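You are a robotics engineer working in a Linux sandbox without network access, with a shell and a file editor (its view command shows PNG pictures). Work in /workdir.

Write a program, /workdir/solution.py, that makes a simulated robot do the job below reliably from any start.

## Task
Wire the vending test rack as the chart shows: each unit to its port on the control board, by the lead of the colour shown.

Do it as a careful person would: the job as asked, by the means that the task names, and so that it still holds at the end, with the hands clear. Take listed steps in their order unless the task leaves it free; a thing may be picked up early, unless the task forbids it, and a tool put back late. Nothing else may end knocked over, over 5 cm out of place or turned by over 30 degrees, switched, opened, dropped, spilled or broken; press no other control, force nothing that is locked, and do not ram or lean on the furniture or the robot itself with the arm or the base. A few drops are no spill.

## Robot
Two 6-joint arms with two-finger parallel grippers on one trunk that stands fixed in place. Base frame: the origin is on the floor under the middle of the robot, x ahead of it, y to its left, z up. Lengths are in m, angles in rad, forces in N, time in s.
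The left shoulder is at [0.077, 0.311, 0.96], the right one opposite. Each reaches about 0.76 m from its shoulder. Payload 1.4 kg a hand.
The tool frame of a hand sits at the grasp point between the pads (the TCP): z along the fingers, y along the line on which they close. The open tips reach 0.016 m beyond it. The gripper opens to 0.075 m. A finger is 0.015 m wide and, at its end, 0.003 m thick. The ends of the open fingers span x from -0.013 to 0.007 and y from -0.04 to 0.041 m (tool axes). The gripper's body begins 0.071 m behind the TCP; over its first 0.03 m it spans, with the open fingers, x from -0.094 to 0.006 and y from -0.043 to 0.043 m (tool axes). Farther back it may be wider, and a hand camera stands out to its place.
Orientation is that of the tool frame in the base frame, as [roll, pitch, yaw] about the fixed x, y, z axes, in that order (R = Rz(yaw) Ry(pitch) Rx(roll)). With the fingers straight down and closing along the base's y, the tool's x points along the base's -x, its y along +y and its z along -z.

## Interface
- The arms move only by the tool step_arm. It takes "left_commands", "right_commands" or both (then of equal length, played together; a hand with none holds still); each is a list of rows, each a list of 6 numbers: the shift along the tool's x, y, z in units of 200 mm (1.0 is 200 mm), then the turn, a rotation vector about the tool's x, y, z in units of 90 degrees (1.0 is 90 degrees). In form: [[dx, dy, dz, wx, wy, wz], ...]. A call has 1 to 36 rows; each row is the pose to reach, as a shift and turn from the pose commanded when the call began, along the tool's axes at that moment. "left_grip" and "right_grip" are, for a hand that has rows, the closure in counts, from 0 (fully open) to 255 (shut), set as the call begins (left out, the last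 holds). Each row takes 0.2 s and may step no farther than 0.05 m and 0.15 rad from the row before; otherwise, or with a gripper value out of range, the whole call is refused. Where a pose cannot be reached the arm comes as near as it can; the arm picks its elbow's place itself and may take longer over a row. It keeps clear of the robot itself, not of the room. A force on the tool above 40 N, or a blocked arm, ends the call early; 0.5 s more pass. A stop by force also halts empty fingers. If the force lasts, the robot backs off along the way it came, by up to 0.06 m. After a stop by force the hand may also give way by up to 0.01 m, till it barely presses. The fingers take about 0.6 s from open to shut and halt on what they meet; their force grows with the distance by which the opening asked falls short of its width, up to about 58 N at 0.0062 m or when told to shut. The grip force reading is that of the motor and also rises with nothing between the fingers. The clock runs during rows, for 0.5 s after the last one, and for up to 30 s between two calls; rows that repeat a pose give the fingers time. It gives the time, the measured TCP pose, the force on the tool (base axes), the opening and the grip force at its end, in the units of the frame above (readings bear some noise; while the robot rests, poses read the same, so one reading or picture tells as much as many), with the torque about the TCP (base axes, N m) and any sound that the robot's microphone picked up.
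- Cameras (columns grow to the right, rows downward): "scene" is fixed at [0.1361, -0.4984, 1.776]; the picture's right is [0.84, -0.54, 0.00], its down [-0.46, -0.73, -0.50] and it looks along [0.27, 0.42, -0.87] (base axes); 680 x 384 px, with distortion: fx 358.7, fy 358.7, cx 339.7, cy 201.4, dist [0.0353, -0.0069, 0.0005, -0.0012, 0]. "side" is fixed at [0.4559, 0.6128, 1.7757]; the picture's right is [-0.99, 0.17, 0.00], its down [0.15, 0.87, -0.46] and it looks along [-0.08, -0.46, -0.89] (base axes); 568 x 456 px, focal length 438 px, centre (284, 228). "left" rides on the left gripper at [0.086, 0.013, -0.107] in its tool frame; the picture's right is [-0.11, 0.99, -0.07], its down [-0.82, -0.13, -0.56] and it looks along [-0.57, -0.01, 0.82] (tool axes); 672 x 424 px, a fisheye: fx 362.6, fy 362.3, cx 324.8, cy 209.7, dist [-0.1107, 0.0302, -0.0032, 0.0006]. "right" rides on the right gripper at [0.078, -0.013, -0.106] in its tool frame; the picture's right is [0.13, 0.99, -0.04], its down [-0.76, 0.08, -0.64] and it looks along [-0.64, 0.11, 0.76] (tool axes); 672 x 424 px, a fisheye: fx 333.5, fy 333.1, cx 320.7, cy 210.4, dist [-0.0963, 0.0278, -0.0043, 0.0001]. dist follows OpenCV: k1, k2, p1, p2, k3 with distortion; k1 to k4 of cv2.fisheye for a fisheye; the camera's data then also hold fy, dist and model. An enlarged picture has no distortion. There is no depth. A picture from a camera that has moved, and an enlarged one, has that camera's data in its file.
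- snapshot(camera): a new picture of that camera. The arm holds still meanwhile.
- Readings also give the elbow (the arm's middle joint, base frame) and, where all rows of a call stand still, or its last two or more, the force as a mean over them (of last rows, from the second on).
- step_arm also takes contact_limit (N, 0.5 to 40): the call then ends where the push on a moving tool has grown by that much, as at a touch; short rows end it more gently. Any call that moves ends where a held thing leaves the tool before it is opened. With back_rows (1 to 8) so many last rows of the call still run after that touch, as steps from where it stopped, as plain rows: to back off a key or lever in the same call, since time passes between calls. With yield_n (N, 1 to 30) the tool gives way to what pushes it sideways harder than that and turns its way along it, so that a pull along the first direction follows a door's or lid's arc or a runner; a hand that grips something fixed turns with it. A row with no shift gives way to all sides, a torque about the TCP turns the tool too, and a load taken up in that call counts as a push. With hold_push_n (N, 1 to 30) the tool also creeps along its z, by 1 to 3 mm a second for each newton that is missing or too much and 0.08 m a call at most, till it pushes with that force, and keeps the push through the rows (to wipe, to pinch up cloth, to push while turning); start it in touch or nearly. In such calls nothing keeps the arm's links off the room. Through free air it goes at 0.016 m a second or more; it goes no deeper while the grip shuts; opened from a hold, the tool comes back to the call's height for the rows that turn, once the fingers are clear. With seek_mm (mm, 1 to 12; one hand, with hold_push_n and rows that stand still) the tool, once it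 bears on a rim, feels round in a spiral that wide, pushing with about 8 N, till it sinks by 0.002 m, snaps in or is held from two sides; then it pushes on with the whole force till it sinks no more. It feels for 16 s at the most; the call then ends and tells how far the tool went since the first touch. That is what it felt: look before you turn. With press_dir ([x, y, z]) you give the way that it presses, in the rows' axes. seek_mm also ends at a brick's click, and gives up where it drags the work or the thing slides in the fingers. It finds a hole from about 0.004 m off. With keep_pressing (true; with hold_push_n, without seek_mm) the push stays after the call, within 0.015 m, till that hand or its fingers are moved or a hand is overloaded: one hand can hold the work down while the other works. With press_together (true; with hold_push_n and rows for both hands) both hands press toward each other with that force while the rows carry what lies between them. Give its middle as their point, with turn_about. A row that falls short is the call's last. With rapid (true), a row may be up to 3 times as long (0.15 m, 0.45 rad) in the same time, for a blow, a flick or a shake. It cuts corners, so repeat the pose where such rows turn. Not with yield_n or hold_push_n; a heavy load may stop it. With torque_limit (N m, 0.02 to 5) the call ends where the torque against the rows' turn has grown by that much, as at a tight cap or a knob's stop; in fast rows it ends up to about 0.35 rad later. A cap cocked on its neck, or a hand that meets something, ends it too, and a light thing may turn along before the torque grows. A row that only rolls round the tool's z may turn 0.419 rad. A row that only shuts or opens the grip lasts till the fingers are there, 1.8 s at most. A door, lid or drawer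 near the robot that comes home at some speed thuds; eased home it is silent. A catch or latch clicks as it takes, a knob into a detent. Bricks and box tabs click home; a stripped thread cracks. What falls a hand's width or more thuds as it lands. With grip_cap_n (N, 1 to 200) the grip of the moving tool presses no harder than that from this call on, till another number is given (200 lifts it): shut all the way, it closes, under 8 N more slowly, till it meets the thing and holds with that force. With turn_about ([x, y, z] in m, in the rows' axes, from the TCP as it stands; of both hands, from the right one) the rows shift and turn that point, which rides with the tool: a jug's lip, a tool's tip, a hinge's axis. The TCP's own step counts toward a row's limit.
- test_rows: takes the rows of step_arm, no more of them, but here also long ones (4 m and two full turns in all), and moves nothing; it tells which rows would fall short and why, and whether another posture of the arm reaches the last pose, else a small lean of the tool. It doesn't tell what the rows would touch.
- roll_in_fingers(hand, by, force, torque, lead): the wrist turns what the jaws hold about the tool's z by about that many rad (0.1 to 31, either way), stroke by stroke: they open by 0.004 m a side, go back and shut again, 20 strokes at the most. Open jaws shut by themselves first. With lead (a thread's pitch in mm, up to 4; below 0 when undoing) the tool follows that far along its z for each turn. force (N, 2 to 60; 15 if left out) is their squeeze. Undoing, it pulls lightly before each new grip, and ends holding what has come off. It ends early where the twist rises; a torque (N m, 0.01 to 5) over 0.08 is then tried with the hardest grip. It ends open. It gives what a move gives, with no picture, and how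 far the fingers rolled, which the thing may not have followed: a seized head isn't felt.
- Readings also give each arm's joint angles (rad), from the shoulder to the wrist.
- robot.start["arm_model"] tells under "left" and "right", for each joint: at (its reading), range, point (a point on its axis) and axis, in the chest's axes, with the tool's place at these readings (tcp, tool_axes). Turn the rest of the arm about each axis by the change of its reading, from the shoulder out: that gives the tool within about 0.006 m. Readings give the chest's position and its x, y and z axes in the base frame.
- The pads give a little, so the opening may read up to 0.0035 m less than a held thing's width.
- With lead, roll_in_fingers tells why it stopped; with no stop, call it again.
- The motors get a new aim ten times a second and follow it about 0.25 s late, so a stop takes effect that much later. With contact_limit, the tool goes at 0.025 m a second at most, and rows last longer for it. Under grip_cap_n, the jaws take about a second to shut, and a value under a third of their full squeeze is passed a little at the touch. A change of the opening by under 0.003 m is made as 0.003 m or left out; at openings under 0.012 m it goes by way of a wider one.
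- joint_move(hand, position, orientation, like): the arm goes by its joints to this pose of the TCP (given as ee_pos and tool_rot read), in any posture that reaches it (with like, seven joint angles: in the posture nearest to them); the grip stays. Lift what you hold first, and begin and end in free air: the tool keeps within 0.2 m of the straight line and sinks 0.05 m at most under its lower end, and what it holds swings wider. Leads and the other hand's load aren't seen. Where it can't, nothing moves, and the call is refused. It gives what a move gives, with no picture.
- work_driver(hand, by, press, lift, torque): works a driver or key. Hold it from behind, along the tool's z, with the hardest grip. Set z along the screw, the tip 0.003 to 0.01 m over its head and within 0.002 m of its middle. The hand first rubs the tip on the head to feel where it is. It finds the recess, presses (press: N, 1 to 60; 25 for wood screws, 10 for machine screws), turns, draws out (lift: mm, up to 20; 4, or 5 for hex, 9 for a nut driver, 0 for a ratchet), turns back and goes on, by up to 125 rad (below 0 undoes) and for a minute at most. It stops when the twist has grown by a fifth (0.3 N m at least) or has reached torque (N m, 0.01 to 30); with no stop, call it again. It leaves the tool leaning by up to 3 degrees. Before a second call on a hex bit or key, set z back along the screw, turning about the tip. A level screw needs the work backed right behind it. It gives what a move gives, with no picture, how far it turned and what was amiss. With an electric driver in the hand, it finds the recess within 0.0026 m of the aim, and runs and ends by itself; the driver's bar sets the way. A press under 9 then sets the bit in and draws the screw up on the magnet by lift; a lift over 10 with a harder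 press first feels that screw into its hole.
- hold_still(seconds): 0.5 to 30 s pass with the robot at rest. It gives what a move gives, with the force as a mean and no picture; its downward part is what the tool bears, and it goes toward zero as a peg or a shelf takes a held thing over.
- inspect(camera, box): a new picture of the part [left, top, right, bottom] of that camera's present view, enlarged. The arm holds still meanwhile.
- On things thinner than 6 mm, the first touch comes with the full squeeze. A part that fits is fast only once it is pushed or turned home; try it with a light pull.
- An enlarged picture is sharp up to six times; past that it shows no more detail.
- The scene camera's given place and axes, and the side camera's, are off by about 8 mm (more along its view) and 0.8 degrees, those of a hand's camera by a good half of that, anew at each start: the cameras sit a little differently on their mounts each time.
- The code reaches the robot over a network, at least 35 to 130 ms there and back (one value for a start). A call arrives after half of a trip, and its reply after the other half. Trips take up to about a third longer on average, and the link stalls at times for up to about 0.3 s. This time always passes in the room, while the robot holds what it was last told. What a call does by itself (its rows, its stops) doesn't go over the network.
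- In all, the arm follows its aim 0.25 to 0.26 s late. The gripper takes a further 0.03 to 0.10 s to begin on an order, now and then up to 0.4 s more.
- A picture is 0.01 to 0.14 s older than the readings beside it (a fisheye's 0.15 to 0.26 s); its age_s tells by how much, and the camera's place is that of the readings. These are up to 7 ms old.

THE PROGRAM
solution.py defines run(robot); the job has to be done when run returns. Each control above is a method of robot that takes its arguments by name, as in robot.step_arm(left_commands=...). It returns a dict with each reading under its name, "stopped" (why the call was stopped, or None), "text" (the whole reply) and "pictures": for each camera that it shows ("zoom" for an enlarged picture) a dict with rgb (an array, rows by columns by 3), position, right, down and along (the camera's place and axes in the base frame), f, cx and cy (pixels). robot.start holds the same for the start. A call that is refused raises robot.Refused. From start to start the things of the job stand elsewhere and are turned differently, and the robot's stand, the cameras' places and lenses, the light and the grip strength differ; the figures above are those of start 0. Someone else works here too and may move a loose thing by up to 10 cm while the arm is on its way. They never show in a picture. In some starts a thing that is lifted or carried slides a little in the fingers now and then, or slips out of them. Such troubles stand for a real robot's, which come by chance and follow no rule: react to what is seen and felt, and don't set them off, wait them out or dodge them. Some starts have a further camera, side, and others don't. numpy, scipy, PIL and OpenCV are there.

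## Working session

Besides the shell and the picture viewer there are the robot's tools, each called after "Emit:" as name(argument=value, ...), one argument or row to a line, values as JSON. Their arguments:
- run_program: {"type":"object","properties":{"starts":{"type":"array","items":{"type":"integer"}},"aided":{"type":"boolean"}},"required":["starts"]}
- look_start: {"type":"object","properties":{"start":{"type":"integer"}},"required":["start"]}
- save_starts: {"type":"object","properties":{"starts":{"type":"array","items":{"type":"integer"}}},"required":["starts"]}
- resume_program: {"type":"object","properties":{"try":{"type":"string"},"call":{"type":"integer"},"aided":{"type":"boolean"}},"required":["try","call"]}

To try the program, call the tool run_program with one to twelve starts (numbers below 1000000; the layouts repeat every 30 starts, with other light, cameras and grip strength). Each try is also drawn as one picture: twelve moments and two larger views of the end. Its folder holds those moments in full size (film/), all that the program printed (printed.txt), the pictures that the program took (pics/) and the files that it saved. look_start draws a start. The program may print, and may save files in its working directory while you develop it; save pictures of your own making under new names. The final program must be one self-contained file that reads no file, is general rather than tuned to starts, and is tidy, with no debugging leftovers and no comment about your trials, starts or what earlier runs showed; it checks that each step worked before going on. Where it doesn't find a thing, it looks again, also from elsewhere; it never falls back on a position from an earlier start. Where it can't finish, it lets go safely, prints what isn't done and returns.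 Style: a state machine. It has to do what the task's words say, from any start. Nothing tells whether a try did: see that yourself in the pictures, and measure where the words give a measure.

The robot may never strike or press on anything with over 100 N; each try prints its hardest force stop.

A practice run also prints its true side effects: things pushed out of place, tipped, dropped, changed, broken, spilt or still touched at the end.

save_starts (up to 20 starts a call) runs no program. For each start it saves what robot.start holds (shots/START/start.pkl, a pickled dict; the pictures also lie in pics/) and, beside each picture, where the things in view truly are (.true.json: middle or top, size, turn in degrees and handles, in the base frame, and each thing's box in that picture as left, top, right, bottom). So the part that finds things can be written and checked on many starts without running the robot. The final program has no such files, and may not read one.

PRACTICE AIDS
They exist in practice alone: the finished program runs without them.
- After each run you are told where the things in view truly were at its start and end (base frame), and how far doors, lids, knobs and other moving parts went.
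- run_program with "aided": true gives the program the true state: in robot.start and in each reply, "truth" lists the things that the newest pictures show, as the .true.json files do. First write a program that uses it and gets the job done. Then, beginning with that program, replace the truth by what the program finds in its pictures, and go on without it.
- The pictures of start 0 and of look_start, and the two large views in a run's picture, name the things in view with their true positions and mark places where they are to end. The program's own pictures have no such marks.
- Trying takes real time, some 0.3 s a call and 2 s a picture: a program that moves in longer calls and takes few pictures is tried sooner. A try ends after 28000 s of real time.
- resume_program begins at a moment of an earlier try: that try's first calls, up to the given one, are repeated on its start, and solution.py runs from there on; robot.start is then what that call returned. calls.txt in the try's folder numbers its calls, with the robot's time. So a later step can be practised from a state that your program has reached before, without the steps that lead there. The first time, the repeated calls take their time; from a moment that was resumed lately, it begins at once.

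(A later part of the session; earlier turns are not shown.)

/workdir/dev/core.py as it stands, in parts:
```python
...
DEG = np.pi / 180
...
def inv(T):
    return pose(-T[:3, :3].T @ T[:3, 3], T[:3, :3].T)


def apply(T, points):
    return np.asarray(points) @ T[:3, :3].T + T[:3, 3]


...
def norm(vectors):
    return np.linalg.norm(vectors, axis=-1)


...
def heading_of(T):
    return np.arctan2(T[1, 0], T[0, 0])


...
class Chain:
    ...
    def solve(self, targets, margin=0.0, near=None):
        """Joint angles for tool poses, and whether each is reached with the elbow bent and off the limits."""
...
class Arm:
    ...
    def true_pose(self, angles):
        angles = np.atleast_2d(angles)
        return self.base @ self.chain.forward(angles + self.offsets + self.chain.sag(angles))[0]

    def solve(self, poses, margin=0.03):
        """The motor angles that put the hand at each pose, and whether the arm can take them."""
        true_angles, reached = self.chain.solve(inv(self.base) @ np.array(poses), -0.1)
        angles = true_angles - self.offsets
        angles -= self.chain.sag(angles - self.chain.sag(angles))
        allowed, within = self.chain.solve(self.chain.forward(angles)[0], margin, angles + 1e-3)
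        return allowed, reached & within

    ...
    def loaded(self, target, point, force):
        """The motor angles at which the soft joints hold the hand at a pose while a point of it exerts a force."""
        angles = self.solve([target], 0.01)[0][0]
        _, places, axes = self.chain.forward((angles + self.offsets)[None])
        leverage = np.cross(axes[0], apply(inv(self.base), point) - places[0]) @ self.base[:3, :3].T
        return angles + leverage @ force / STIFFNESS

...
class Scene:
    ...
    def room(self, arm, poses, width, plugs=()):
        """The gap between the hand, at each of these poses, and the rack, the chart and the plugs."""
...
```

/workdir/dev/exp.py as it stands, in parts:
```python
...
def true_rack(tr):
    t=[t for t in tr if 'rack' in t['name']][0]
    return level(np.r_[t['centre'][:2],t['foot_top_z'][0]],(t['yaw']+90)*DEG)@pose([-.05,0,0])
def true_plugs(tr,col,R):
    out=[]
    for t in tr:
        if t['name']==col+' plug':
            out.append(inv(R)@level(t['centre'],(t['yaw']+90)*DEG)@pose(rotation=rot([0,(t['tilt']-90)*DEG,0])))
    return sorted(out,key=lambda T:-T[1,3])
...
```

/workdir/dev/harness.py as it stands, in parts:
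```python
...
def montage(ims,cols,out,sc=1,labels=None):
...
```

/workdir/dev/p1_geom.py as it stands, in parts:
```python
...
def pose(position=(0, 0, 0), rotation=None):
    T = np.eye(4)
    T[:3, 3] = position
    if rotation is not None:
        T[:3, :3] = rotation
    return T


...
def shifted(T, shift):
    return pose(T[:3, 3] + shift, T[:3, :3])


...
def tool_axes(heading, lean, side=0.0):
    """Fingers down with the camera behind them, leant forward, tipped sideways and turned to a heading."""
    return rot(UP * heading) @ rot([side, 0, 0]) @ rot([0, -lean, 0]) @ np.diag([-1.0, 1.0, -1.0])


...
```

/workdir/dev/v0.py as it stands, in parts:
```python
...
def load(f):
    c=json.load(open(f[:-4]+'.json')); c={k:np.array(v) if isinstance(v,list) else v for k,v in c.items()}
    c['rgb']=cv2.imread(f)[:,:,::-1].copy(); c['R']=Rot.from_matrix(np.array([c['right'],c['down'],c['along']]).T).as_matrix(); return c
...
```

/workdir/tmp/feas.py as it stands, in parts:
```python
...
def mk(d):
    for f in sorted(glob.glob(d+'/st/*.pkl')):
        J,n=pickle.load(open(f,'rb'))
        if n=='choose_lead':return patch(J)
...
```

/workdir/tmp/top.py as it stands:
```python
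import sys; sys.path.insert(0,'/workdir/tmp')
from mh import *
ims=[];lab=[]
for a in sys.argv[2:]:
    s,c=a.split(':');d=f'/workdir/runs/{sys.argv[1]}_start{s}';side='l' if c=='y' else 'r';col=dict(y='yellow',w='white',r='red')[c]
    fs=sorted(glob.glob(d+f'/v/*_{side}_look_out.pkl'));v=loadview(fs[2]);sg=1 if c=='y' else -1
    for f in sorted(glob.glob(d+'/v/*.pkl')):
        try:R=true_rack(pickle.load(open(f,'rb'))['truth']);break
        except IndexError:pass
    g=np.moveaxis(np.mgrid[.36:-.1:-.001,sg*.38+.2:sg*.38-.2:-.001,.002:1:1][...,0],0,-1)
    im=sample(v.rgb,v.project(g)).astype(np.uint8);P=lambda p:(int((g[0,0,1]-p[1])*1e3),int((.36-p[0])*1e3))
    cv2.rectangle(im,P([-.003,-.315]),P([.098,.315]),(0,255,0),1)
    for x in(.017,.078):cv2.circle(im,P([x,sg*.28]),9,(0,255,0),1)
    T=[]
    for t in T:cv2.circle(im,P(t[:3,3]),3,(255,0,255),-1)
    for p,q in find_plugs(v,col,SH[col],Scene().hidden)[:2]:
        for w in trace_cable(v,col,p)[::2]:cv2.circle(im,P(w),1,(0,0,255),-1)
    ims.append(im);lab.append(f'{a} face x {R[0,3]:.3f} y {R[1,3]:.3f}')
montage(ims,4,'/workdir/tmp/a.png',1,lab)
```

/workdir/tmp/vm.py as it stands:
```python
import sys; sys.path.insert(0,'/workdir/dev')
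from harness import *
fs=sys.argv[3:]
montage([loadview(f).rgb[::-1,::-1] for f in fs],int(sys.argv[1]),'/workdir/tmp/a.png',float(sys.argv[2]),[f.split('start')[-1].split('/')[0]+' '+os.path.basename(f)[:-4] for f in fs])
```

```bash
cd /workdir; ls runs | tr '\n' ' '; python3 tmp/top.py 027 3:w 1:w 0:w 8:w 8:y 15:y 29:y 3:y
```

```text
003_start5 004_start5 005_start5 006_start0 007_start0 007_start1 007_start2 008_start2 008_start3 008_start4 009_start0 009_start1 009_start11 009_start12 009_start14 009_start15 009_start2 009_start22 009_start4 009_start6 009_start8 009_start9 010_start3 010_start5 011_start5 012_start5 013_start5 014_start11 014_start31 014_start6 014_start8 015_start8 016_start8 017_start8 018_start6 019_start8 020_start6 021_start6 022_start17 022_start2 022_start4 022_start7 023_start0 023_start1 023_start11 023_start12 023_start19 023_start2 023_start29 023_start3 023_start5 023_start6 023_start8 023_start9 024_start8 025_start10 025_start11 025_start14 025_start15 025_start21 025_start26 025_start27 025_start29 025_start3 025_start8 025_start9 026_start1 026_start21 026_start29 027_start0 027_start1 027_start15 027_start29 027_start3 027_start8 
```

View /workdir/tmp/a.png

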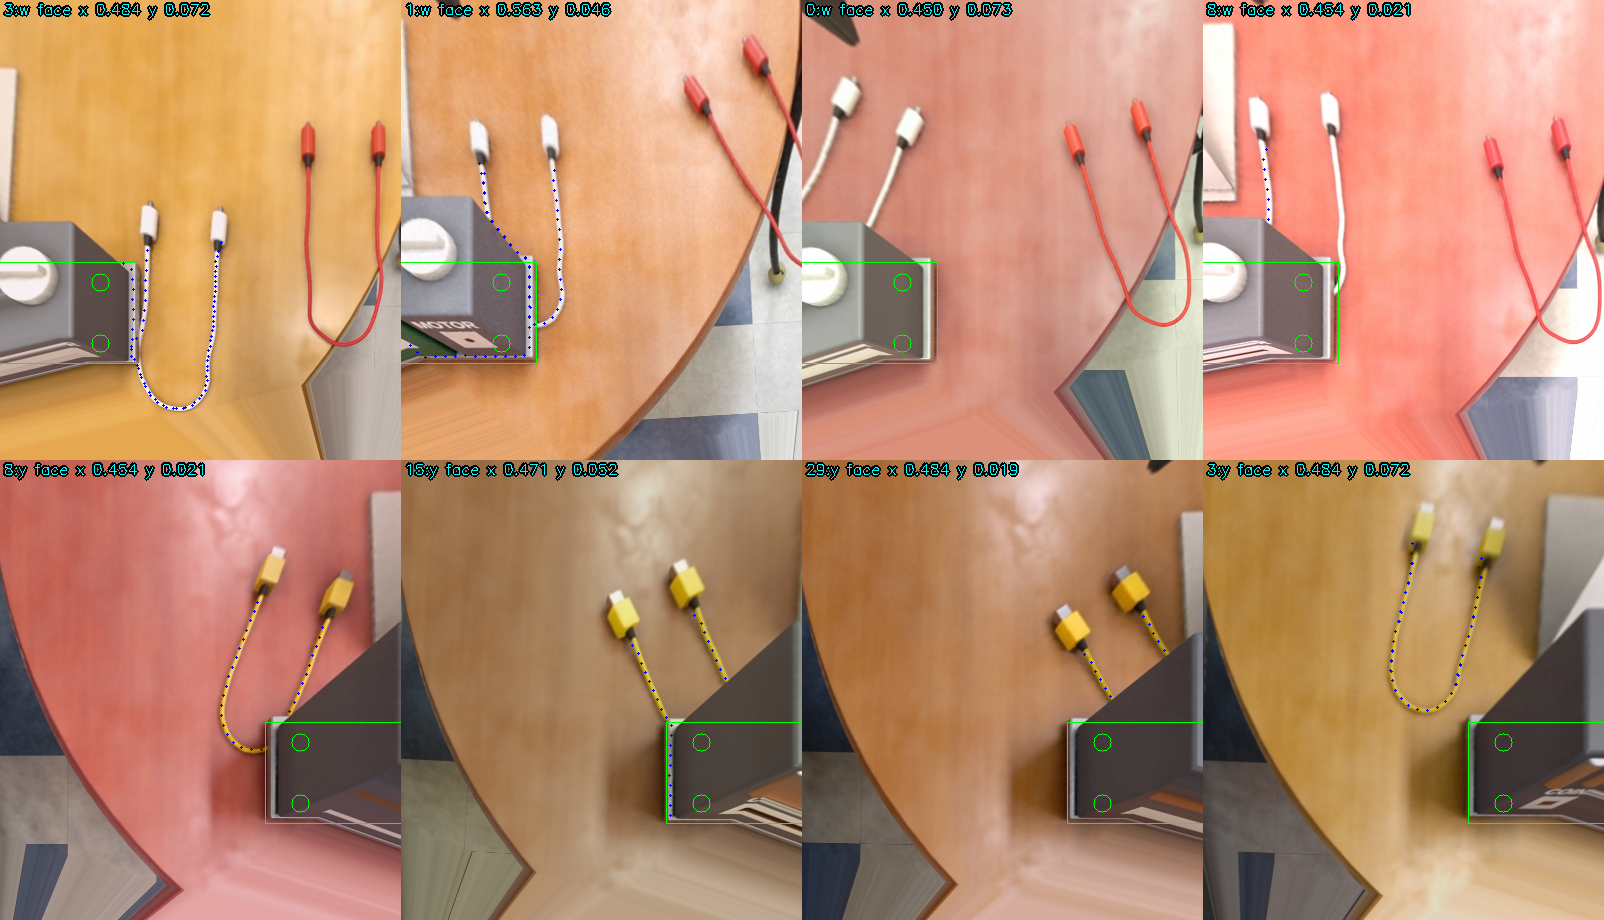

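```bash
cd /workdir; ls shots | tr '\n' ' '; cat tmp/feas.py; cat tmp/c1.py; cat dev/harness.py; sed -n 1,40p dev/exp.py
```

```text
0 1 10 11 12 13 14 15 16 17 18 19 2 20 21 22 23 24 25 26 27 28 29 3 30 31 32 33 34 35 36 37 38 39 4 5 6 7 8 9 import sys,glob; sys.path.insert(0,'/workdir/dev')
from harness import *
from core import *
def patch(job):
    if not hasattr(job,'latched'):
        job.latched=set(job.scene.filled);job.repushes=dict.fromkeys(SOCKETS,0)
        for h in job.hands:h.snaps=0;h.failed_grasps=[]
    return job
def mk(d):
    for f in sorted(glob.glob(d+'/st/*.pkl')):
        J,n=pickle.load(open(f,'rb'))
        if n=='choose_lead':return patch(J)
def gs(g):
    e=np.degrees(Rotation.from_matrix(g.twist[:3,:3]).as_euler('xyz'));return f'l{np.degrees(np.arcsin(g.hold[0,2])):3.0f} y{e[2]:4.0f} t{e[0]:3.0f}'
if __name__=='__main__':
  for d in [d for a in sys.argv[1:] for d in sorted(glob.glob(f'/workdir/runs/{a}*'),key=lambda d:int(d.split('start')[1]))]:
    J=mk(d);o=f'{d.split("start")[1]:2s} x{inv(J.hands[1].base)[0,3]:.2f}'
    for J.lead in J.leads[2:]:
        J.hand=J.hands[J.lead.colour!='yellow'];P=J.scene.loose[J.lead.colour]
        if len(P)<1:o+=' | ?';continue
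        n=dict(yellow=23,white=26,red=29)[J.lead.colour]
        J.cables=[apply(p,[[-.027-.005*k,0,-.005] for k in range(n)]) for p in P]
        under=[bool(((c[:,0]>-.003)&(c[:,0]<.098+.03*(np.arange(n)>n-3))&(abs(c[:,1])<.317)).any()) for c in J.cables]
        J.cables=[c[J.scene.inside_edge(c)>0] for c in J.cables]
        st=J.plan().__name__;p=J.pairs()[0][0]
        o+=f' | {J.lead.colour[0]}{len(P)} {p[0,3]:.2f},{p[1,3]:.2f},{heading_of(p)/DEG:3.0f} {"T"*sum(under):2s} '
        if st=='pick':o+=f'{(J.socket or "-")[0]}{"i" if J.grasp.plug is p else "o"} '+gs(J.grasp)
        else:o+=f'{st:18s}'
        J.scene.loose[J.lead.colour]=[]
    print(o)
import sys,glob; sys.path.insert(0,'/workdir/dev')
from harness import *
from core import *
def job(run,n):
    fs=[f for f in sorted(glob.glob(f'/workdir/runs/{run}/st/*.pkl')) if int(f[-8:-4])<=n];return pickle.load(open(fs[-1],'rb'))[0]
if __name__=='__main__':
  run=sys.argv[1];L={l[0]:l for l in loadlog('/workdir/runs/'+run)}
  for n in map(int,sys.argv[2:]):
    J=job(run,n);h=J.hand;h.read(L[n][3]);T=h.tool
    m,r=hand_spheres(h,h.width);P=apply(T,m)
    print(n,show(T),'cam',np.round((T@h.mount)[:3,3],3),'view',np.round((T@h.mount)[:3,2],2),np.round(h.force,1),'lag',np.round((h.aim-T)[:3,3]*1e3))
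    for nm,(f,b) in zip(('rack','chart'),J.scene.fixtures()):
        g=box_distance(P,f,b)-r;k=np.argmin(g);print('    ',nm,round(float(g[k]),4),m[k],r[k],end='')
    print()
  print('mount',h.mount[:3,3],'chart',show(J.scene.chart))
import sys,pickle,time,os,json,numpy as np,cv2
sys.path.insert(0,'/workdir/dev')
import core
np.set_printoptions(precision=4,suppress=True,linewidth=170)
class Proxy:
    def __init__(s,robot,n=0):
        s.r=robot;s.clock=0;s.start=robot.start;s.Refused=robot.Refused;s.n=n;s.truth=robot.start.get('truth');s.log=open('log.pkl','wb');s.last=None;s.rack=([t for t in s.truth or [] if 'rack' in t['name']]+[None])[0]
    def __getattr__(s,name):
        def f(**k):
            t=time.time();o=getattr(s.r,name)(**k);s.n+=1;s.last=o;s.clock=o.get('clock',s.clock)
            if o.get('truth'):
                s.truth=o['truth']
                for u in s.truth:
                    if 'rack' in u['name']: s.rack=u
            pickle.dump((s.n,name,k,{a:b for a,b in o.items() if a!='pictures'},time.time()-t),s.log);s.log.flush()
            return o
        return f
_look=core.Arm.picture
def look(self,*a,**k):
    v=_look(self,*a,**k);os.makedirs('v',exist_ok=True)
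    fr=sys._getframe(1)
    while fr.f_code.co_name in('look','close_up'):fr=fr.f_back
    tag=fr.f_code.co_name
    v.tag=f'{self.robot.n:04d}_{self.name[0]}_{tag}'
    pickle.dump(dict(png=cv2.imencode('.png',v.rgb.astype(np.uint8))[1],f=v.f,c=v.centre,camera=v.camera,tool=self.tool,reading=self.reading,mount=self.mount,width=self.width,base=self.base,angles=self.angles,truth=self.robot.last.get('truth')),open(f'v/{v.tag}.pkl','wb'))
    return v
core.Arm.picture=look
def loadview(f):
    d=pickle.load(open(f,'rb'));v=core.View(dict(rgb=cv2.imdecode(d['png'],1),f=d['f'],cx=d['c'][0],cy=d['c'][1]),d['camera']);v.d=d;v.tag=f;return v
def loadlog(run):
    L=[];f=open(run+'/log.pkl','rb')
    while 1:
        try:L.append(pickle.load(f))
        except Exception: return L
def montage(ims,cols,out,sc=1,labels=None):
    ims=[cv2.resize(np.clip(i,0,255).astype(np.uint8),None,fx=sc,fy=sc,interpolation=cv2.INTER_AREA if sc<1 else cv2.INTER_CUBIC) for i in ims]
    H=max(i.shape[0] for i in ims);W=max(i.shape[1] for i in ims);M=np.zeros((H*((len(ims)+cols-1)//cols),W*cols,3),np.uint8)
    for k,i in enumerate(ims):
        if i.ndim==2:i=np.dstack([i]*3)
        if labels:
            cv2.putText(i,str(labels[k]),(3,14),0,.5,(0,0,0),3);cv2.putText(i,str(labels[k]),(3,14),0,.5,(0,255,255),1)
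        M[k//cols*H:k//cols*H+i.shape[0],k%cols*W:k%cols*W+i.shape[1]]=i
    cv2.imwrite(out,M[:,:,::-1])
def show(T): return f"{np.round(T[:3,3]*1000,1)} rpy{np.round(np.degrees(core.Rotation.from_matrix(T[:3,:3]).as_euler('xyz')),1)}"
def crop(v,P,shape,size=330,half=.03,col=(0,255,0),others=()):
    c=v.project(P[:3,3]);k=size/(2*half*v.scale(P[:3,3]))
    M=np.array([[-k,0,size/2+k*c[0]],[0,-k,size/2+k*c[1]]])
    im=np.clip(cv2.warpAffine(v.rgb,M,(size,size),flags=cv2.INTER_CUBIC),0,255).astype(np.uint8)
    for T,cl in [(P,col)]+list(others):
        for p in core.plug_outline(v,shape,T)[1]:
            q=M@np.r_[p,1];cv2.circle(im,(int(q[0]*16),int(q[1]*16)),12,cl,-1,cv2.LINE_AA,4)
    return im

def save_arms(arms,*extra,name='arms.pkl'):
    robot=arms[0].robot
    for a in arms: a.robot=None
    pickle.dump((arms,robot.n,extra),open(name,'wb'));print('saved at call',robot.n)
    for a in arms: a.robot=robot
def load_arms(robot,run,name='arms.pkl'):
    arms,n,extra=pickle.load(open(f'/workdir/runs/{run}/{name}','rb'));robot=Proxy(robot,n)
    for a in arms: a.robot=robot
    return (robot,arms)+tuple(extra)
from harness import *
from core import *
import surv
def true_rack(tr):
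    t=[t for t in tr if 'rack' in t['name']][0]
    return level(np.r_[t['centre'][:2],t['foot_top_z'][0]],(t['yaw']+90)*DEG)@pose([-.05,0,0])
def true_plugs(tr,col,R):
    out=[]
    for t in tr:
        if t['name']==col+' plug':
            out.append(inv(R)@level(t['centre'],(t['yaw']+90)*DEG)@pose(rotation=rot([0,(t['tilt']-90)*DEG,0])))
    return sorted(out,key=lambda T:-T[1,3])
def settle(a,T,n=2):
    for k in range(n):
        s,t=difference(a.tool,T)
        A=a.aim
        a.move(pose(A[:3,3]+s,rot(t)@A[:3,:3]),rest=1)
def measure(a,col,shape,P,reach=.012,spread=np.r_[.02,.02,.02,.3,.3,.3]):
    v=a.look(P[:3,3],.25);sc,Q=match_plug(v,col,shape,[P],reach);Q,q=fit_plug(v,col,shape,Q,P,spread);print('fit',round(sc,2),round(q,2),show(Q));return Q
def pick(a,col,shape,P,G):
    T=P@G
    a.move(shifted(T,[0,0,.045]),rest=1)
    P=measure(a,col,shape,P);P=level(P[:3,3],heading_of(P));T=P@G
    a.move(shifted(T,[0,0,.02]),step=.015,rest=1,width=.04)
    s,t=difference(a.tool,a.aim)
    a.move(pose(T[:3,3]+s,rot(t)@T[:3,:3]),step=.015,rest=1);print('at',show(inv(T)@a.tool),a.force)
    a.move(a.aim,rest=3,width=0);print(a.width,a.force)
    return measure(a,col,shape,a.tool@inv(G))
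def run(robot):
    sys.stdout=open('out.txt','w',1)
    robot=Proxy(robot)
    arms=[Arm(robot,n) for n in ('left','right')]
    surv.park(arms[1]);a=arms[0];surv.calib(a)
    a.move(pose([-.1,.14,.2],tool_axes(0,10*DEG)),rest=1)
    a.look([-.08,.1,0],.8)
    R=true_rack(robot.truth);P=true_plugs(robot.truth,'blue',R)[0];print(show(P))
    G=pose([-.004,0,.011],tool_axes(0,40*DEG))
    P=pick(a,'blue',FLAT,P,G);G=inv(P)@a.tool;print('G',show(G))
    S=pose([-.013,SOCKETS['KEYPAD'],SOCKET_HEIGHT])@G
    a.move(shifted(a.aim,[0,0,.03]),shifted(S,[-.025,0,0]),step=.02,rest=1)
```

```bash
cd /workdir; cat dev/p4_plug.py
```

```text
# ---------------------------------------------------------------------------------------------- the plugs

BODY_HALF = 0.013
PLUG_HEIGHT = 0.007
PLUG_BOX = np.array([[[-0.03, -0.009, -0.007], [0.025, 0.009, 0.007]]])
CABLE_RADIUS = 0.002
LIKELY, SURE = 0.35, 0.56
HUES = {"yellow": 97 * DEG, "green": 38 * DEG, "blue": -57 * DEG, "red": 175 * DEG}


def rings(*sections):
    turns = np.linspace(0, 2 * np.pi, 36, endpoint=False)
    return np.array([[x, radius * np.cos(turn), radius * np.sin(turn)] for x, radius in sections for turn in turns])


def rounded_box(half, radius):
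    bulges = unit(np.array([way for way in itertools.product((0, 1, 2), repeat=3) if 2 in way], float))
    signs = np.array(list(itertools.product((-1, 1), repeat=3)))
    return (signs[:, None] * (np.array(half) - radius + radius * bulges)).reshape(-1, 3)


class Shape:
    """A kind of plug. Its frame is in the middle of the body, with x toward the nose."""

    def __init__(self, is_round, width, nose, body):
        self.is_round, self.width, self.nose, self.body = is_round, width, nose, body
        self.boot = rings((-0.013, 0.0042), (-0.0235, 0.0027))
        self.tip = np.array([BODY_HALF + nose, 0, 0])


CABLE_ROOT = rings((-0.0235, CABLE_RADIUS))
FLAT = Shape(False, 0.018, 0.012, rounded_box([BODY_HALF, 0.009, 0.007], 0.002))
ROUND = Shape(True, 0.014, 0.0095, rings((-0.013, 0.006), (-0.012, 0.007), (0.012, 0.007), (0.013, 0.006)))


def outline(view, vertices, frame, count):
    """Evenly spaced points of a convex part that lie on its outline: in its frame, in the picture, and normals."""
    pixels = view.project(vertices, frame)
    hull = cv2.convexHull(pixels.astype(np.float32), returnPoints=False)[:, 0]
    hull = np.r_[hull, hull[0]]
    sides = np.diff(pixels[hull], axis=0)
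    lengths = np.r_[0, np.cumsum(norm(sides))]
    places = (np.arange(count) + 0.5) / count * lengths[-1]
    points = np.stack([np.interp(places, lengths, column) for column in vertices[hull].T], 1)
    along = unit(sides[np.clip(np.searchsorted(lengths, places) - 1, 0, len(sides) - 1)])
    return points, view.project(points, frame), along[:, ::-1] * [1, -1]


def beyond(pixels, rim, normals):
    """How far pixels lie outside an outline (below zero: inside)."""
    return (pixels @ normals.T - (rim * normals).sum(1)).max(-1)


def tint(rgb, colour):
    """A measure that rises by about one from the table to a lead of this colour."""
    r, g, b = np.moveaxis(np.log(rgb + 12), -1, 0)
    if colour == "yellow":
        return 3.5 * np.clip(g - b - np.maximum(1.5 * (r - g), 2 * (g - r) - 0.15), -0.05, 0.5) + 0.3 * r
    if colour == "blue":
        return 3 * np.clip(np.minimum(g - r + 0.5 * (b - g), 2 * (b - g)), -0.1, 0.5)
    if colour == "green":
        return 2.5 * np.clip(g - np.maximum(r, 2 * b - g), -0.1, 0.6)
    if colour == "red":
        return 2.5 * (r - g)
    if colour == "table":
        return np.clip(r - (g + b) / 2, 0.05, 0.3)
    if colour == "white":
        return 2.5 * np.minimum(np.minimum(r, g), b)
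    return -1.5 * np.maximum(np.maximum(r, g), b)


def plug_outline(view, shape, plug):
    """The visible outline of body and boot: model points, pixels, normals, and which belong to the boot."""
    body, boot = outline(view, shape.body, plug, 64), outline(view, shape.boot, plug, 28)
    points, pixels, normals = outline(view, CABLE_ROOT, plug, 20)
    from_behind = apply(inv(plug), view.camera[:3, 3])[0] < -BODY_HALF
    scale = view.scale(plug[:3, 3])
    noseward = unit(body[1].mean(0) - boot[1].mean(0))
    visible = np.r_[(beyond(body[1], *boot[1:]) > 0.0003 * scale) | ~from_behind,
                    ((beyond(boot[1], *body[1:]) > 0.0003 * scale) | from_behind)
                    & ((boot[2] @ noseward > -0.75) | ~from_behind),
                    (normals @ noseward > 0.3) & from_behind]
    on_boot = np.arange(len(visible)) >= len(body[0])
    return [np.concatenate(parts)[visible] for parts in zip(body, boot, (points, pixels, -normals))] + [on_boot[visible]]


def match_plug(view, colour, shape, guesses, reach, boot_share=0.35):
    """Slides each guess over the picture, up to reach either way. Gives the best score (0 to 1) and its pose."""
    scale = view.scale(guesses[0][:3, 3])
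    images = view.tint(colour, 0.0005 * scale), view.tint("black", 0.0005 * scale)
    steps = np.arange(-reach, reach + 1e-6, 0.0015)
    shifts = np.stack(np.meshgrid(steps, steps), -1).reshape(-1, 1, 2) * scale
    best = (-np.inf, guesses[0])
    for guess in guesses:
        _, pixels, normals, on_boot = plug_outline(view, shape, guess)
        score = 0
        for image, part, weight in zip(images, (~on_boot, on_boot), (1 - boot_share, boot_share)):
            inner, outer = (sample(image, (pixels + side * scale * normals)[part][::2] + shifts)
                            for side in (-0.0016, 0.0016))
            score = score + weight * np.clip(inner - outer, -0.3, 1).sum(1) / max(inner.shape[1], 7)
        if score.max() > best[0]:
            ray = view.rays(view.project(guess[:3, 3]) + shifts[np.argmax(score), 0])
            best = (score.max(), pose(view.camera[:3, 3] + ray * view.f / scale, guess[:3, :3]))
    return best


def fit_plug(view, colour, shape, plug, expected, spread, spans=(0.002, 0.0015, 0.001, 0.0006, 0.0005)):
    """Fits the outline to the picture's edges, starting from plug and held to the expected pose within spread
    (in its own axes). Gives the pose and the share of the outline that lies on edges."""
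    scale = view.scale(plug[:3, 3])
    for span in spans:
        points, pixels, normals, on_boot = plug_outline(view, shape, plug)
        reach, blur = max(1.5, span * scale), max(0.7, 0.00015 * scale)
        offsets, heights = np.where(on_boot, find_steps(view.tint("black"), pixels, normals, reach, blur),
                                    find_steps(view.tint(colour), pixels, normals, reach, blur))
        if span < 0.001:
            offsets, heights = find_steps(view.rgb / 60, pixels, normals, reach, blur)
        found = pixels + offsets[:, None] * normals
        use = view.holds(pixels) & (heights > 0.12)

        def residuals(step):
            return ((view.project(points[use], nudged(plug, step)) - found[use]) * normals[use]).sum(1)

        def priors(step):
            return np.r_[difference(np.eye(4), inv(expected) @ nudged(plug, step))] / spread

        step, errors = robust_fit(residuals, priors, 6, reach / 2.5)
        plug = nudged(plug, step)
    return plug, (1 - ramp(np.abs(errors) / max(0.8, 0.0002 * scale), 0.5, 1.5)).sum() / len(points)


def held_plug(view, colour, shape, expected):
    """A plug in the fingers, seen from behind: first its rear, then its pitch about the rear by the far edges."""
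    starts = [match_plug(view, colour, shape, [expected], 0.009, boot_share)[1] for boot_share in (0.35, 0.8)]
    plug, _ = max((fit_plug(view, colour, shape, start, expected, np.r_[0.01, 0.004, 0.01, 0.03, 0.04, 0.02])
                   for start in starts), key=lambda fit: fit[1])
    fits = []
    for pitch in np.arange(-18, 19, 2) * DEG:
        start = plug @ pose(-BODY_HALF * AHEAD, rot(LEFT * pitch)) @ pose(BODY_HALF * AHEAD)
        fit, support = fit_plug(view, colour, shape, start, start, np.r_[0.01, 0.002, 0.004, 0.03, 0.03, 0.01],
                                (0.0007, 0.0005, 0.0003))
        fits.append((support - 0.35 * abs(pitch), fit))
    return max(fits, key=lambda fit: fit[0])[::-1]


def filling(view, colour, shape, plug):
    """The share of the body's outline that is filled with this colour."""
    _, rim, _ = outline(view, shape.body, plug, 20)
    inside, around = (rim.mean(0) + (rim - rim.mean(0)) * np.reshape(sizes, (-1, 1, 1))
                      for sizes in ([0.2, 0.45, 0.7], [1.5, 1.8]))
    r, g, b = np.moveaxis(np.log(sample(view.rgb, inside) + 12), -1, 0)
    if colour in HUES:
        right_hue = np.abs(wrap(np.arctan2(g - b, g - r) - HUES[colour])) < 28 * DEG
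    else:
        right_hue = np.hypot(g - b, g - r) < 0.27
    image = view.tint(colour)
    return np.mean(right_hue & (sample(image, inside) > np.percentile(sample(image, around), 35) + 0.2))


def lying_plug(view, colour, shape, guesses, reach):
    """The plug that lies near one of these level poses, on a face or on its edge, and how sure that is (0 to 1)."""
    score, guess = match_plug(view, colour, shape, guesses, reach)
    if score < 0.3 or filling(view, colour, shape, guess) < 0.55:
        return guess, 0.0
    fits = []
    for roll in (0,) if shape.is_round else (0, np.pi / 2):
        height = guesses[0][2, 3] + np.sin(roll) * (shape.width / 2 - PLUG_HEIGHT)
        plug = pose(view.at_height(view.project(guess[:3, 3]), height), guess[:3, :3] @ rot([roll, 0, 0]))
        plug, support = fit_plug(view, colour, shape, plug, plug, np.r_[0.005, 0.005, 0.005, 0.15, 0.1, 0.3])
        score = min(match_plug(view, colour, shape, [plug], 0)[0], 2 * filling(view, colour, shape, plug) - 0.9)
        fits.append((support - 0.12 * roll, plug, min(score, support + 0.15)))
    return max(fits, key=lambda fit: fit[0])[1:]


def find_plugs(view, colour, shape, hidden):
    """The plugs of one colour that lie on the table, the surest first, each with how sure it is."""
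    grid = np.moveaxis(np.mgrid[-0.35:0.5:0.002, -0.8:0.8:0.002, 0.009:1:1][..., 0], 0, -1)
    pixels = view.project(grid)
    plan = sample(view.tint(colour, 1.0), pixels)
    blobs = cv2.GaussianBlur(cv2.morphologyEx(plan, cv2.MORPH_TOPHAT, np.ones((23, 23))), (0, 0), 2.5)
    peaks = (blobs == cv2.dilate(blobs, np.ones((9, 9)))) & (blobs > 0.35) & view.holds(pixels, 8)
    places = grid[peaks][np.argsort(-blobs[peaks])]
    found = [lying_plug(view, colour, shape, [level(place, turn * DEG) for turn in range(0, 360, 20)], 0.006)
             for place in places[~hidden(view, places)][:14] - 0.002 * UP]
    return distinct([(plug, sureness) for plug, sureness in found if sureness > LIKELY])


def distinct(found):
    kept = []
    for plug, sureness in sorted(found, key=lambda item: -item[1]):
        if all(norm(plug[:3, 3] - other[:3, 3]) > 0.018 for other, _ in kept):
            kept.append((plug, sureness))
    return kept


def trace_cable(view, colour, plug):
    """Points along the cable that leaves a lying plug, 5 mm apart, as far as it can be seen."""
    image = view.tint(colour)
    paths = apply(plug, [[[-0.027, 0, 0]]]) * [1, 1, 0] + CABLE_RADIUS * UP
    headings, scores = np.array([heading_of(plug) + np.pi]), np.zeros(1)
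    turns = np.arange(-30, 31, 6) * DEG
    best, best_score = paths[0], 0.0
    for _ in range(100):
        tried = (headings[:, None] + turns).ravel()
        ahead = np.stack([np.cos(tried), np.sin(tried), 0 * tried], 1)
        places = np.repeat(paths[:, -1], len(turns), 0) + 0.005 * ahead
        left, middle, right = (sample(image, view.project(places + side * np.cross(UP, ahead)))
                               for side in (0.005, 0, -0.005))
        ridge = np.clip(middle - np.maximum(left, right), 0, 4) * view.holds(view.project(places))
        totals = (scores[:, None] - 1.5 * turns ** 2).ravel() + np.tanh(1.5 * ridge) + 0.05 * ridge - 0.3
        order = np.argsort(-totals)
        order = order[np.sort(np.unique(np.c_[places / 0.001, tried / 0.1][order].round(), True, axis=0)[1])[:40]]
        paths = np.concatenate([paths[order // len(turns)], places[order, None]], 1)
        headings, scores = tried[order], totals[order]
        if scores[0] > best_score:
            best, best_score = paths[0], scores[0]
        elif scores[0] < best_score - 1.3:
            break
    return best
```

```bash
cd /workdir; cat > tmp/lay.py <<'E'
import sys,glob; sys.path.insert(0,'/workdir/dev')
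from harness import *
from core import *
from exp import true_rack,true_plugs
def layout(s):
    T={}
    tr=[]
    for f in glob.glob(f'/workdir/shots/{s}/**/*.true.json',recursive=True):
        d=json.load(open(f));tr+=d if isinstance(d,list) else d.get('things',[])
    for d in glob.glob(f'/workdir/runs/*_start{s}'):
        for f in sorted(glob.glob(d+'/v/00[0-3]*_look_out.pkl')+glob.glob(d+'/v/004[01]*_look_out.pkl')):
            tr+=pickle.load(open(f,'rb'))['truth'] or []
    out=[]
    for t in tr:
        if 'centre' in t and not any(u['name']==t['name'] and norm(np.subtract(u['centre'],t['centre']))<.02 for u in out):out.append(t)
    return out
if __name__=='__main__':
  ims=[];lab=[]
  for s in range(30):
    tr=layout(s);R=true_rack(tr);o=f'{s:2d} face {R[0,3]:.3f} {R[1,3]:.3f} z{R[2,3]:.3f} {heading_of(R)/DEG:3.0f}'
    im=np.full((260,520,3),255,np.uint8);P=lambda p:(int(260-p[1]*400),int(170-p[0]*400))
    cv2.rectangle(im,P([-.003,-.315]),P([.098,.315]),(0,0,0),1)
    for x in(.017,.078):
        for sg in(-1,1):cv2.circle(im,P([x,sg*.28]),4,(0,0,0),-1)
    for sg in(-1,1):cv2.circle(im,P(apply(inv(R),np.array([.077,sg*.311,0]))),int(.675*400),(200,200,200),1)
    for col,n,c in(('yellow',.145,(200,180,0)),('white',.16,(120,120,120)),('red',.18,(255,0,0)),('blue',.05,(0,0,255)),('green',.05,(0,160,0))):
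        ps=true_plugs(tr,col,R)
        if n>.1:o+=' | '+' '.join(f'{p[0,3]:.2f},{p[1,3]:.2f}' for p in ps)+(f' {heading_of(ps[0])/DEG:3.0f}' if ps else '')
        for p in ps:
            cv2.line(im,P(apply(p,np.array([.02,0,0]))),P(apply(p,np.array([-.013,0,0]))),c,5);cv2.line(im,P(p[:3,3]),P(apply(p,np.array([-n,0,0]))),c,1)
        if len(ps)==2:
            m=ps[0].copy();m[:3,3]=(ps[0][:3,3]+ps[1][:3,3])/2
            for a in np.linspace(-1.57,1.57,30):cv2.circle(im,P(apply(m,np.array([-n-.035*np.cos(a),.035*np.sin(a),0]))),0,c)
    print(o);ims.append(im);lab.append(s)
  montage(ims,4,'/workdir/tmp/a.png',.95,lab)
E
python3 tmp/lay.py
```

```text
 0 face 0.450 0.073 z0.738   3 | 0.03,0.43 0.06,0.37  30 | 0.26,-0.23 0.23,-0.29 -26 | 0.21,-0.46 0.24,-0.52  19
 1 face 0.563 0.046 z0.738   2 | 0.13,0.37 0.16,0.31  24 | 0.21,-0.26 0.22,-0.33   3 | 0.26,-0.48 0.29,-0.54  33
 2 face 0.505 0.058 z0.742  -4 | 0.24,0.40 0.22,0.34 -14 | 0.09,-0.35 0.08,-0.40  13 | 0.15,-0.47 0.14,-0.51 -12
 3 face 0.484 0.072 z0.732  -1 | 0.28,0.36 0.27,0.29 -13 | 0.14,-0.33 0.13,-0.40  -5 | 0.21,-0.49 0.21,-0.56  -0
 4 face 0.515 0.036 z0.733  -6 | 0.19,0.33 0.17,0.26  -9 | 0.19,-0.30 0.22,-0.37  21 | 0.23,-0.48 0.24,-0.55   4
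 5 face 0.456 -0.002 z0.736  -6 | 0.17,0.36 0.19,0.30  13 | 0.09,-0.35 0.07,-0.41 -11 | 0.17,-0.45 0.20,-0.51  25
 6 face 0.529 0.031 z0.734  -1 | 0.23,0.42 0.21,0.35 -18 | 0.15,-0.28 0.13,-0.35 -18 | 0.17,-0.43 0.14,-0.49 -32
 7 face 0.492 -0.044 z0.740  -6 | 0.17,0.43 0.13,0.37 -37 | 0.06,-0.35 0.03,-0.42 -27 | 0.26,-0.46 0.26,-0.53   1
 8 face 0.454 0.021 z0.742  -1 | 0.24,0.31 0.22,0.25 -20 | 0.24,-0.24 0.24,-0.31   4 | 0.20,-0.47 0.22,-0.54  16
 9 face 0.494 0.003 z0.745  -2 | 0.19,0.32 0.15,0.26 -28 | 0.15,-0.35 0.15,-0.41  13 | 0.18,-0.48 0.16,-0.55  -9
10 face 0.474 0.028 z0.744   5 | 0.18,0.40 0.16,0.33 -19 | 0.24,-0.30 0.24,-0.37  -0 | 0.22,-0.47 0.24,-0.54  17
11 face 0.511 0.009 z0.741  -5 | 0.14,0.35 0.14,0.28   4 | 0.26,-0.27 0.24,-0.34 -14 | 0.23,-0.44 0.27,-0.50  34
12 face 0.444 0.079 z0.736   4 | 0.15,0.41 0.15,0.34  -3 | 0.18,-0.25 0.17,-0.32 -13 | 0.22,-0.46 0.23,-0.53   4Traceback (most recent call last):
  File "/workdir/tmp/lay.py", line 20, in <module>
    tr=layout(s);R=true_rack(tr);o=f'{s:2d} face {R[0,3]:.3f} {R[1,3]:.3f} z{R[2,3]:.3f} {heading_of(R)/DEG:3.0f}'
                   ~~~~~~~~~^^^^
  File "/workdir/dev/exp.py", line 5, in true_rack
    t=[t for t in tr if 'rack' in t['name']][0]
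      ~~~~~~~~~~~~~~~~~~~~~~~~~~~~~~~~~~~~~~^^^
IndexError: list index out of range
```

View /workdir/tmp/a.png

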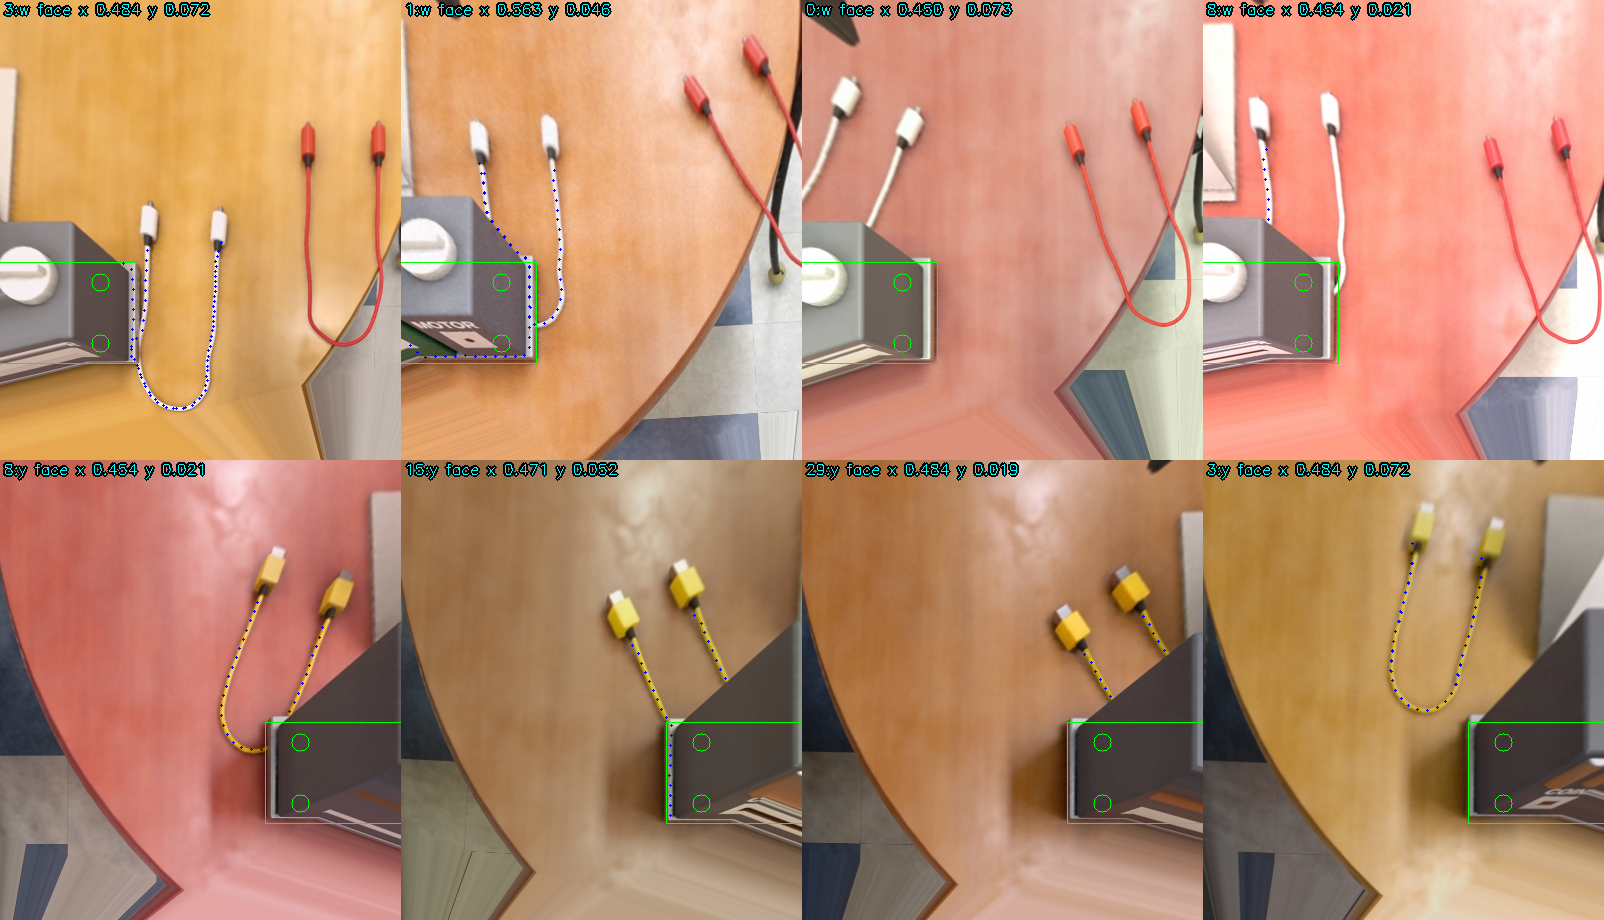

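```bash
cd /workdir; sed -n 1,45p dev/p2_rack.py; cat > tmp/bt.py <<'E'
import sys; sys.path.insert(0,'/workdir/tmp')
from feas import *
for s in (3,1,0):
  J=mk(f'/workdir/runs/027_start{s}')
  for h in J.hands:
    for lean in (50,60,70):
      for hd in (0,-20*h.side):
        T=pose([0,-.1,.1],tool_axes(hd*DEG,lean*DEG))@pose([-.003,0,-.016])
        o=f'{s} {h.name} lean {lean} hd {hd} ok {h.solve([T,shifted(T,[.02,0,.02]),shifted(T,[-.03,0,.03])],.1)[1]} room {J.scene.room(h,[shifted(T,[-.01,0,0])],0.012)[0]:.3f}'
        for F in ([17,0,6],[20,0,7],[20,0,3]):
            q=h.loaded(T,T[:3,3],np.array(F));o+=f' | {norm((h.true_pose(q)[0]-T)[:3,3]):.3f} {bool(((q>h.chain.low)&(q<h.chain.high)).all())}'
        print(o)
E
python3 tmp/bt.py; ls runs/027_start3/v | head -30 | tr '\n' ' '
```

```text
# ---------------------------------------------------------------------------------------------- the rack

SOCKETS = {"COINS": 0.268, "KEYPAD": 0.178, "A": 0.108, "B": 0.067, "C": 0.026, "D": -0.015, "E": -0.056,
           "BILLS": -0.126, "DISPLAY": -0.207, "MOTOR": -0.279}
ROUND_SOCKETS = ("C", "D", "DISPLAY", "MOTOR")
SOCKET_HEIGHT = 0.045
FOOT_Y, FOOT_FRICTION, SLIDING_FORCE = 0.28, 0.6, 14
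TOP_EDGES = {"left": (0.088, 0.245, 0.124), "right": (0.088, -0.145, 0.110)}
PLATE = np.array([0.0150, 0.0135])
RACK_PARTS = np.array([[[-0.003, -0.315, 0], [0.098, 0.315, 0.012]], [[0, 0.225, 0], [0.088, 0.310, 0.124]],
                       [[-0.007, 0.232, 0.082], [0, 0.302, 0.118]], [[0, 0.138, 0], [0.088, 0.217, 0.084]],
                       [[0, -0.080, 0], [0.088, 0.131, 0.082]], [[0.02, -0.070, 0], [0.08, 0.210, 0.097]],
                       [[0, -0.164, 0], [0.088, -0.088, 0.110]], [[-0.007, -0.160, 0.083], [0, -0.092, 0.103]],
                       [[0, -0.240, 0], [0.088, -0.172, 0.106]], [[0, -0.307, 0], [0.088, -0.250, 0.083]],
                       [[0.024, -0.299, 0], [0.064, -0.259, 0.098]]])


def rims(rectangles):
    """Points on the rims of rectangles (middle and half size, in y and z), with the outward direction at each."""
    points, outward = [], []
    for (middle, half), axis, sign in itertools.product(rectangles, (0, 1), (-1, 1)):
        for along in np.linspace(-0.8, 0.8, 9):
            points.append(np.r_[0, middle + np.roll([sign, along], axis) * half])
            outward.append(np.r_[0, np.roll([sign, 0], axis)])
    return np.array(points), np.array(outward, float)


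PLATE_POINTS, PLATE_OUTWARD = rims([((y, SOCKET_HEIGHT), PLATE) for y in SOCKETS.values()])


def paleness(view):
    return view.rgb[..., :2].min(-1)


def fit_rims(view, points, darkward, face, reach, tilt_spread):
    """Fits the rims on a flat face to the picture from a near guess. Gives its pose and the matched points."""
    pale = paleness(view)
    guess, swell, matched = face, 0.0, np.zeros(len(points), bool)
    for span in (reach, reach / 2, reach / 4, 0, 0):
        pixels = view.project(points, face)
        along = unit(view.project(points + 1e-3 * np.cross([1, 0, 0], darkward), face) - pixels)
        across = view.project(points + 1e-3 * darkward, face) - pixels
        across -= along * (across * along).sum(1, keepdims=True)
        seen = view.holds(pixels, 5)
        if seen.sum() < 20:
3 left lean 50 hd 0 ok [ True  True  True] room 0.001 | 0.138 True | 0.162 True | 0.135 True
3 left lean 50 hd -20 ok [ True  True  True] room -0.000 | 0.155 True | 0.181 True | 0.150 True
3 left lean 60 hd 0 ok [ True  True  True] room 0.002 | 0.126 True | 0.147 True | 0.119 True
3 left lean 60 hd -20 ok [ True  True  True] room -0.000 | 0.146 True | 0.171 True | 0.138 True
3 left lean 70 hd 0 ok [ True  True  True] room 0.002 | 0.109 True | 0.128 True | 0.100 True
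3 left lean 70 hd -20 ok [ True  True  True] room 0.000 | 0.133 True | 0.155 True | 0.122 True
3 right lean 50 hd 0 ok [ True  True  True] room 0.001 | 0.141 True | 0.165 True | 0.137 True
3 right lean 50 hd 20 ok [ True  True  True] room -0.001 | 0.157 True | 0.184 True | 0.153 True
3 right lean 60 hd 0 ok [ True  True  True] room 0.002 | 0.128 True | 0.149 True | 0.121 True
3 right lean 60 hd 20 ok [ True  True  True] room -0.000 | 0.148 True | 0.173 True | 0.140 True
3 right lean 70 hd 0 ok [ True  True  True] room 0.002 | 0.111 True | 0.130 True | 0.102 True
3 right lean 70 hd 20 ok [ True  True  True] room -0.000 | 0.134 True | 0.157 True | 0.124 True
1 left lean 50 hd 0 ok [ True  True  True] room 0.001 | 0.152 True | 0.179 True | 0.147 True
1 left lean 50 hd -20 ok [ True  True  True] room -0.000 | 0.168 True | 0.197 True | 0.162 True
1 left lean 60 hd 0 ok [ True  True  True] room 0.002 | 0.143 True | 0.167 True | 0.134 True
1 left lean 60 hd -20 ok [ True  True  True] room -0.000 | 0.162 True | 0.190 True | 0.153 True
1 left lean 70 hd 0 ok [ True  True  True] room 0.002 | 0.129 True | 0.152 True | 0.118 True
1 left lean 70 hd -20 ok [ True  True  True] room 0.000 | 0.152 True | 0.178 True | 0.139 True
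1 right lean 50 hd 0 ok [ True  True  True] room 0.001 | 0.163 True | 0.191 True | 0.157 True
1 right lean 50 hd 20 ok [ True  True  True] room -0.001 | 0.175 True | 0.206 True | 0.170 True
1 right lean 60 hd 0 ok [ True  True  True] room 0.002 | 0.153 True | 0.180 True | 0.144 True
1 right lean 60 hd 20 ok [ True  True  True] room -0.000 | 0.169 True | 0.199 True | 0.160 True
1 right lean 70 hd 0 ok [ True  True  True] room 0.002 | 0.139 True | 0.163 True | 0.126 True
1 right lean 70 hd 20 ok [ True  True  True] room -0.000 | 0.158 True | 0.184 True | 0.145 True
0 left lean 50 hd 0 ok [ True  True  True] room 0.001 | 0.128 True | 0.150 True | 0.125 True
0 left lean 50 hd -20 ok [ True  True  True] room -0.000 | 0.144 True | 0.168 True | 0.140 True
0 left lean 60 hd 0 ok [ True  True  True] room 0.002 | 0.115 True | 0.134 True | 0.109 True
0 left lean 60 hd -20 ok [ True  True  True] room -0.000 | 0.134 True | 0.157 True | 0.127 True
0 left lean 70 hd 0 ok [ True  True  True] room 0.002 | 0.099 True | 0.115 True | 0.091 True
0 left lean 70 hd -20 ok [ True  True  True] room 0.000 | 0.121 True | 0.141 True | 0.111 True
0 right lean 50 hd 0 ok [ True  True  True] room 0.001 | 0.144 True | 0.168 True | 0.140 True
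0 right lean 50 hd 20 ok [ True  True  True] room -0.001 | 0.160 True | 0.187 True | 0.156 True
0 right lean 60 hd 0 ok [ True  True  True] room 0.002 | 0.131 True | 0.153 True | 0.124 True
0 right lean 60 hd 20 ok [ True  True  True] room -0.000 | 0.151 True | 0.177 True | 0.144 True
0 right lean 70 hd 0 ok [ True  True  True] room 0.002 | 0.114 True | 0.133 True | 0.104 True
0 right lean 70 hd 20 ok [ True  True  True] room -0.000 | 0.137 True | 0.160 True | 0.127 True
0003_l_calibrate.pkl 0005_l_calibrate.pkl 0007_l_calibrate.pkl 0009_l_calibrate.pkl 0011_l_calibrate.pkl 0013_l_calibrate.pkl 0016_r_calibrate.pkl 0018_r_calibrate.pkl 0020_r_calibrate.pkl 0022_r_calibrate.pkl 0024_r_calibrate.pkl 0026_r_calibrate.pkl 0028_r_study_chart.pkl 0030_r_look_out.pkl 0032_r_look_out.pkl 0034_r_look_out.pkl 0037_l_look_out.pkl 0039_l_look_out.pkl 0041_l_look_out.pkl 0043_l_look_out.pkl 0044_l_confirm.pkl 0045_l_confirm.pkl 0046_l_confirm.pkl 0047_l_confirm.pkl 0061_l_look_out.pkl 0062_l_confirm.pkl 0063_l_confirm.pkl 0064_l_confirm.pkl 0065_l_confirm.pkl 0067_l_confirm.pkl 
```

```bash
cd /workdir; python3 tmp/vm.py 2 1.2 runs/027_start3/v/0020_r_calibrate.pkl runs/027_start3/v/0026_r_calibrate.pkl
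```

```text
(no output)
```

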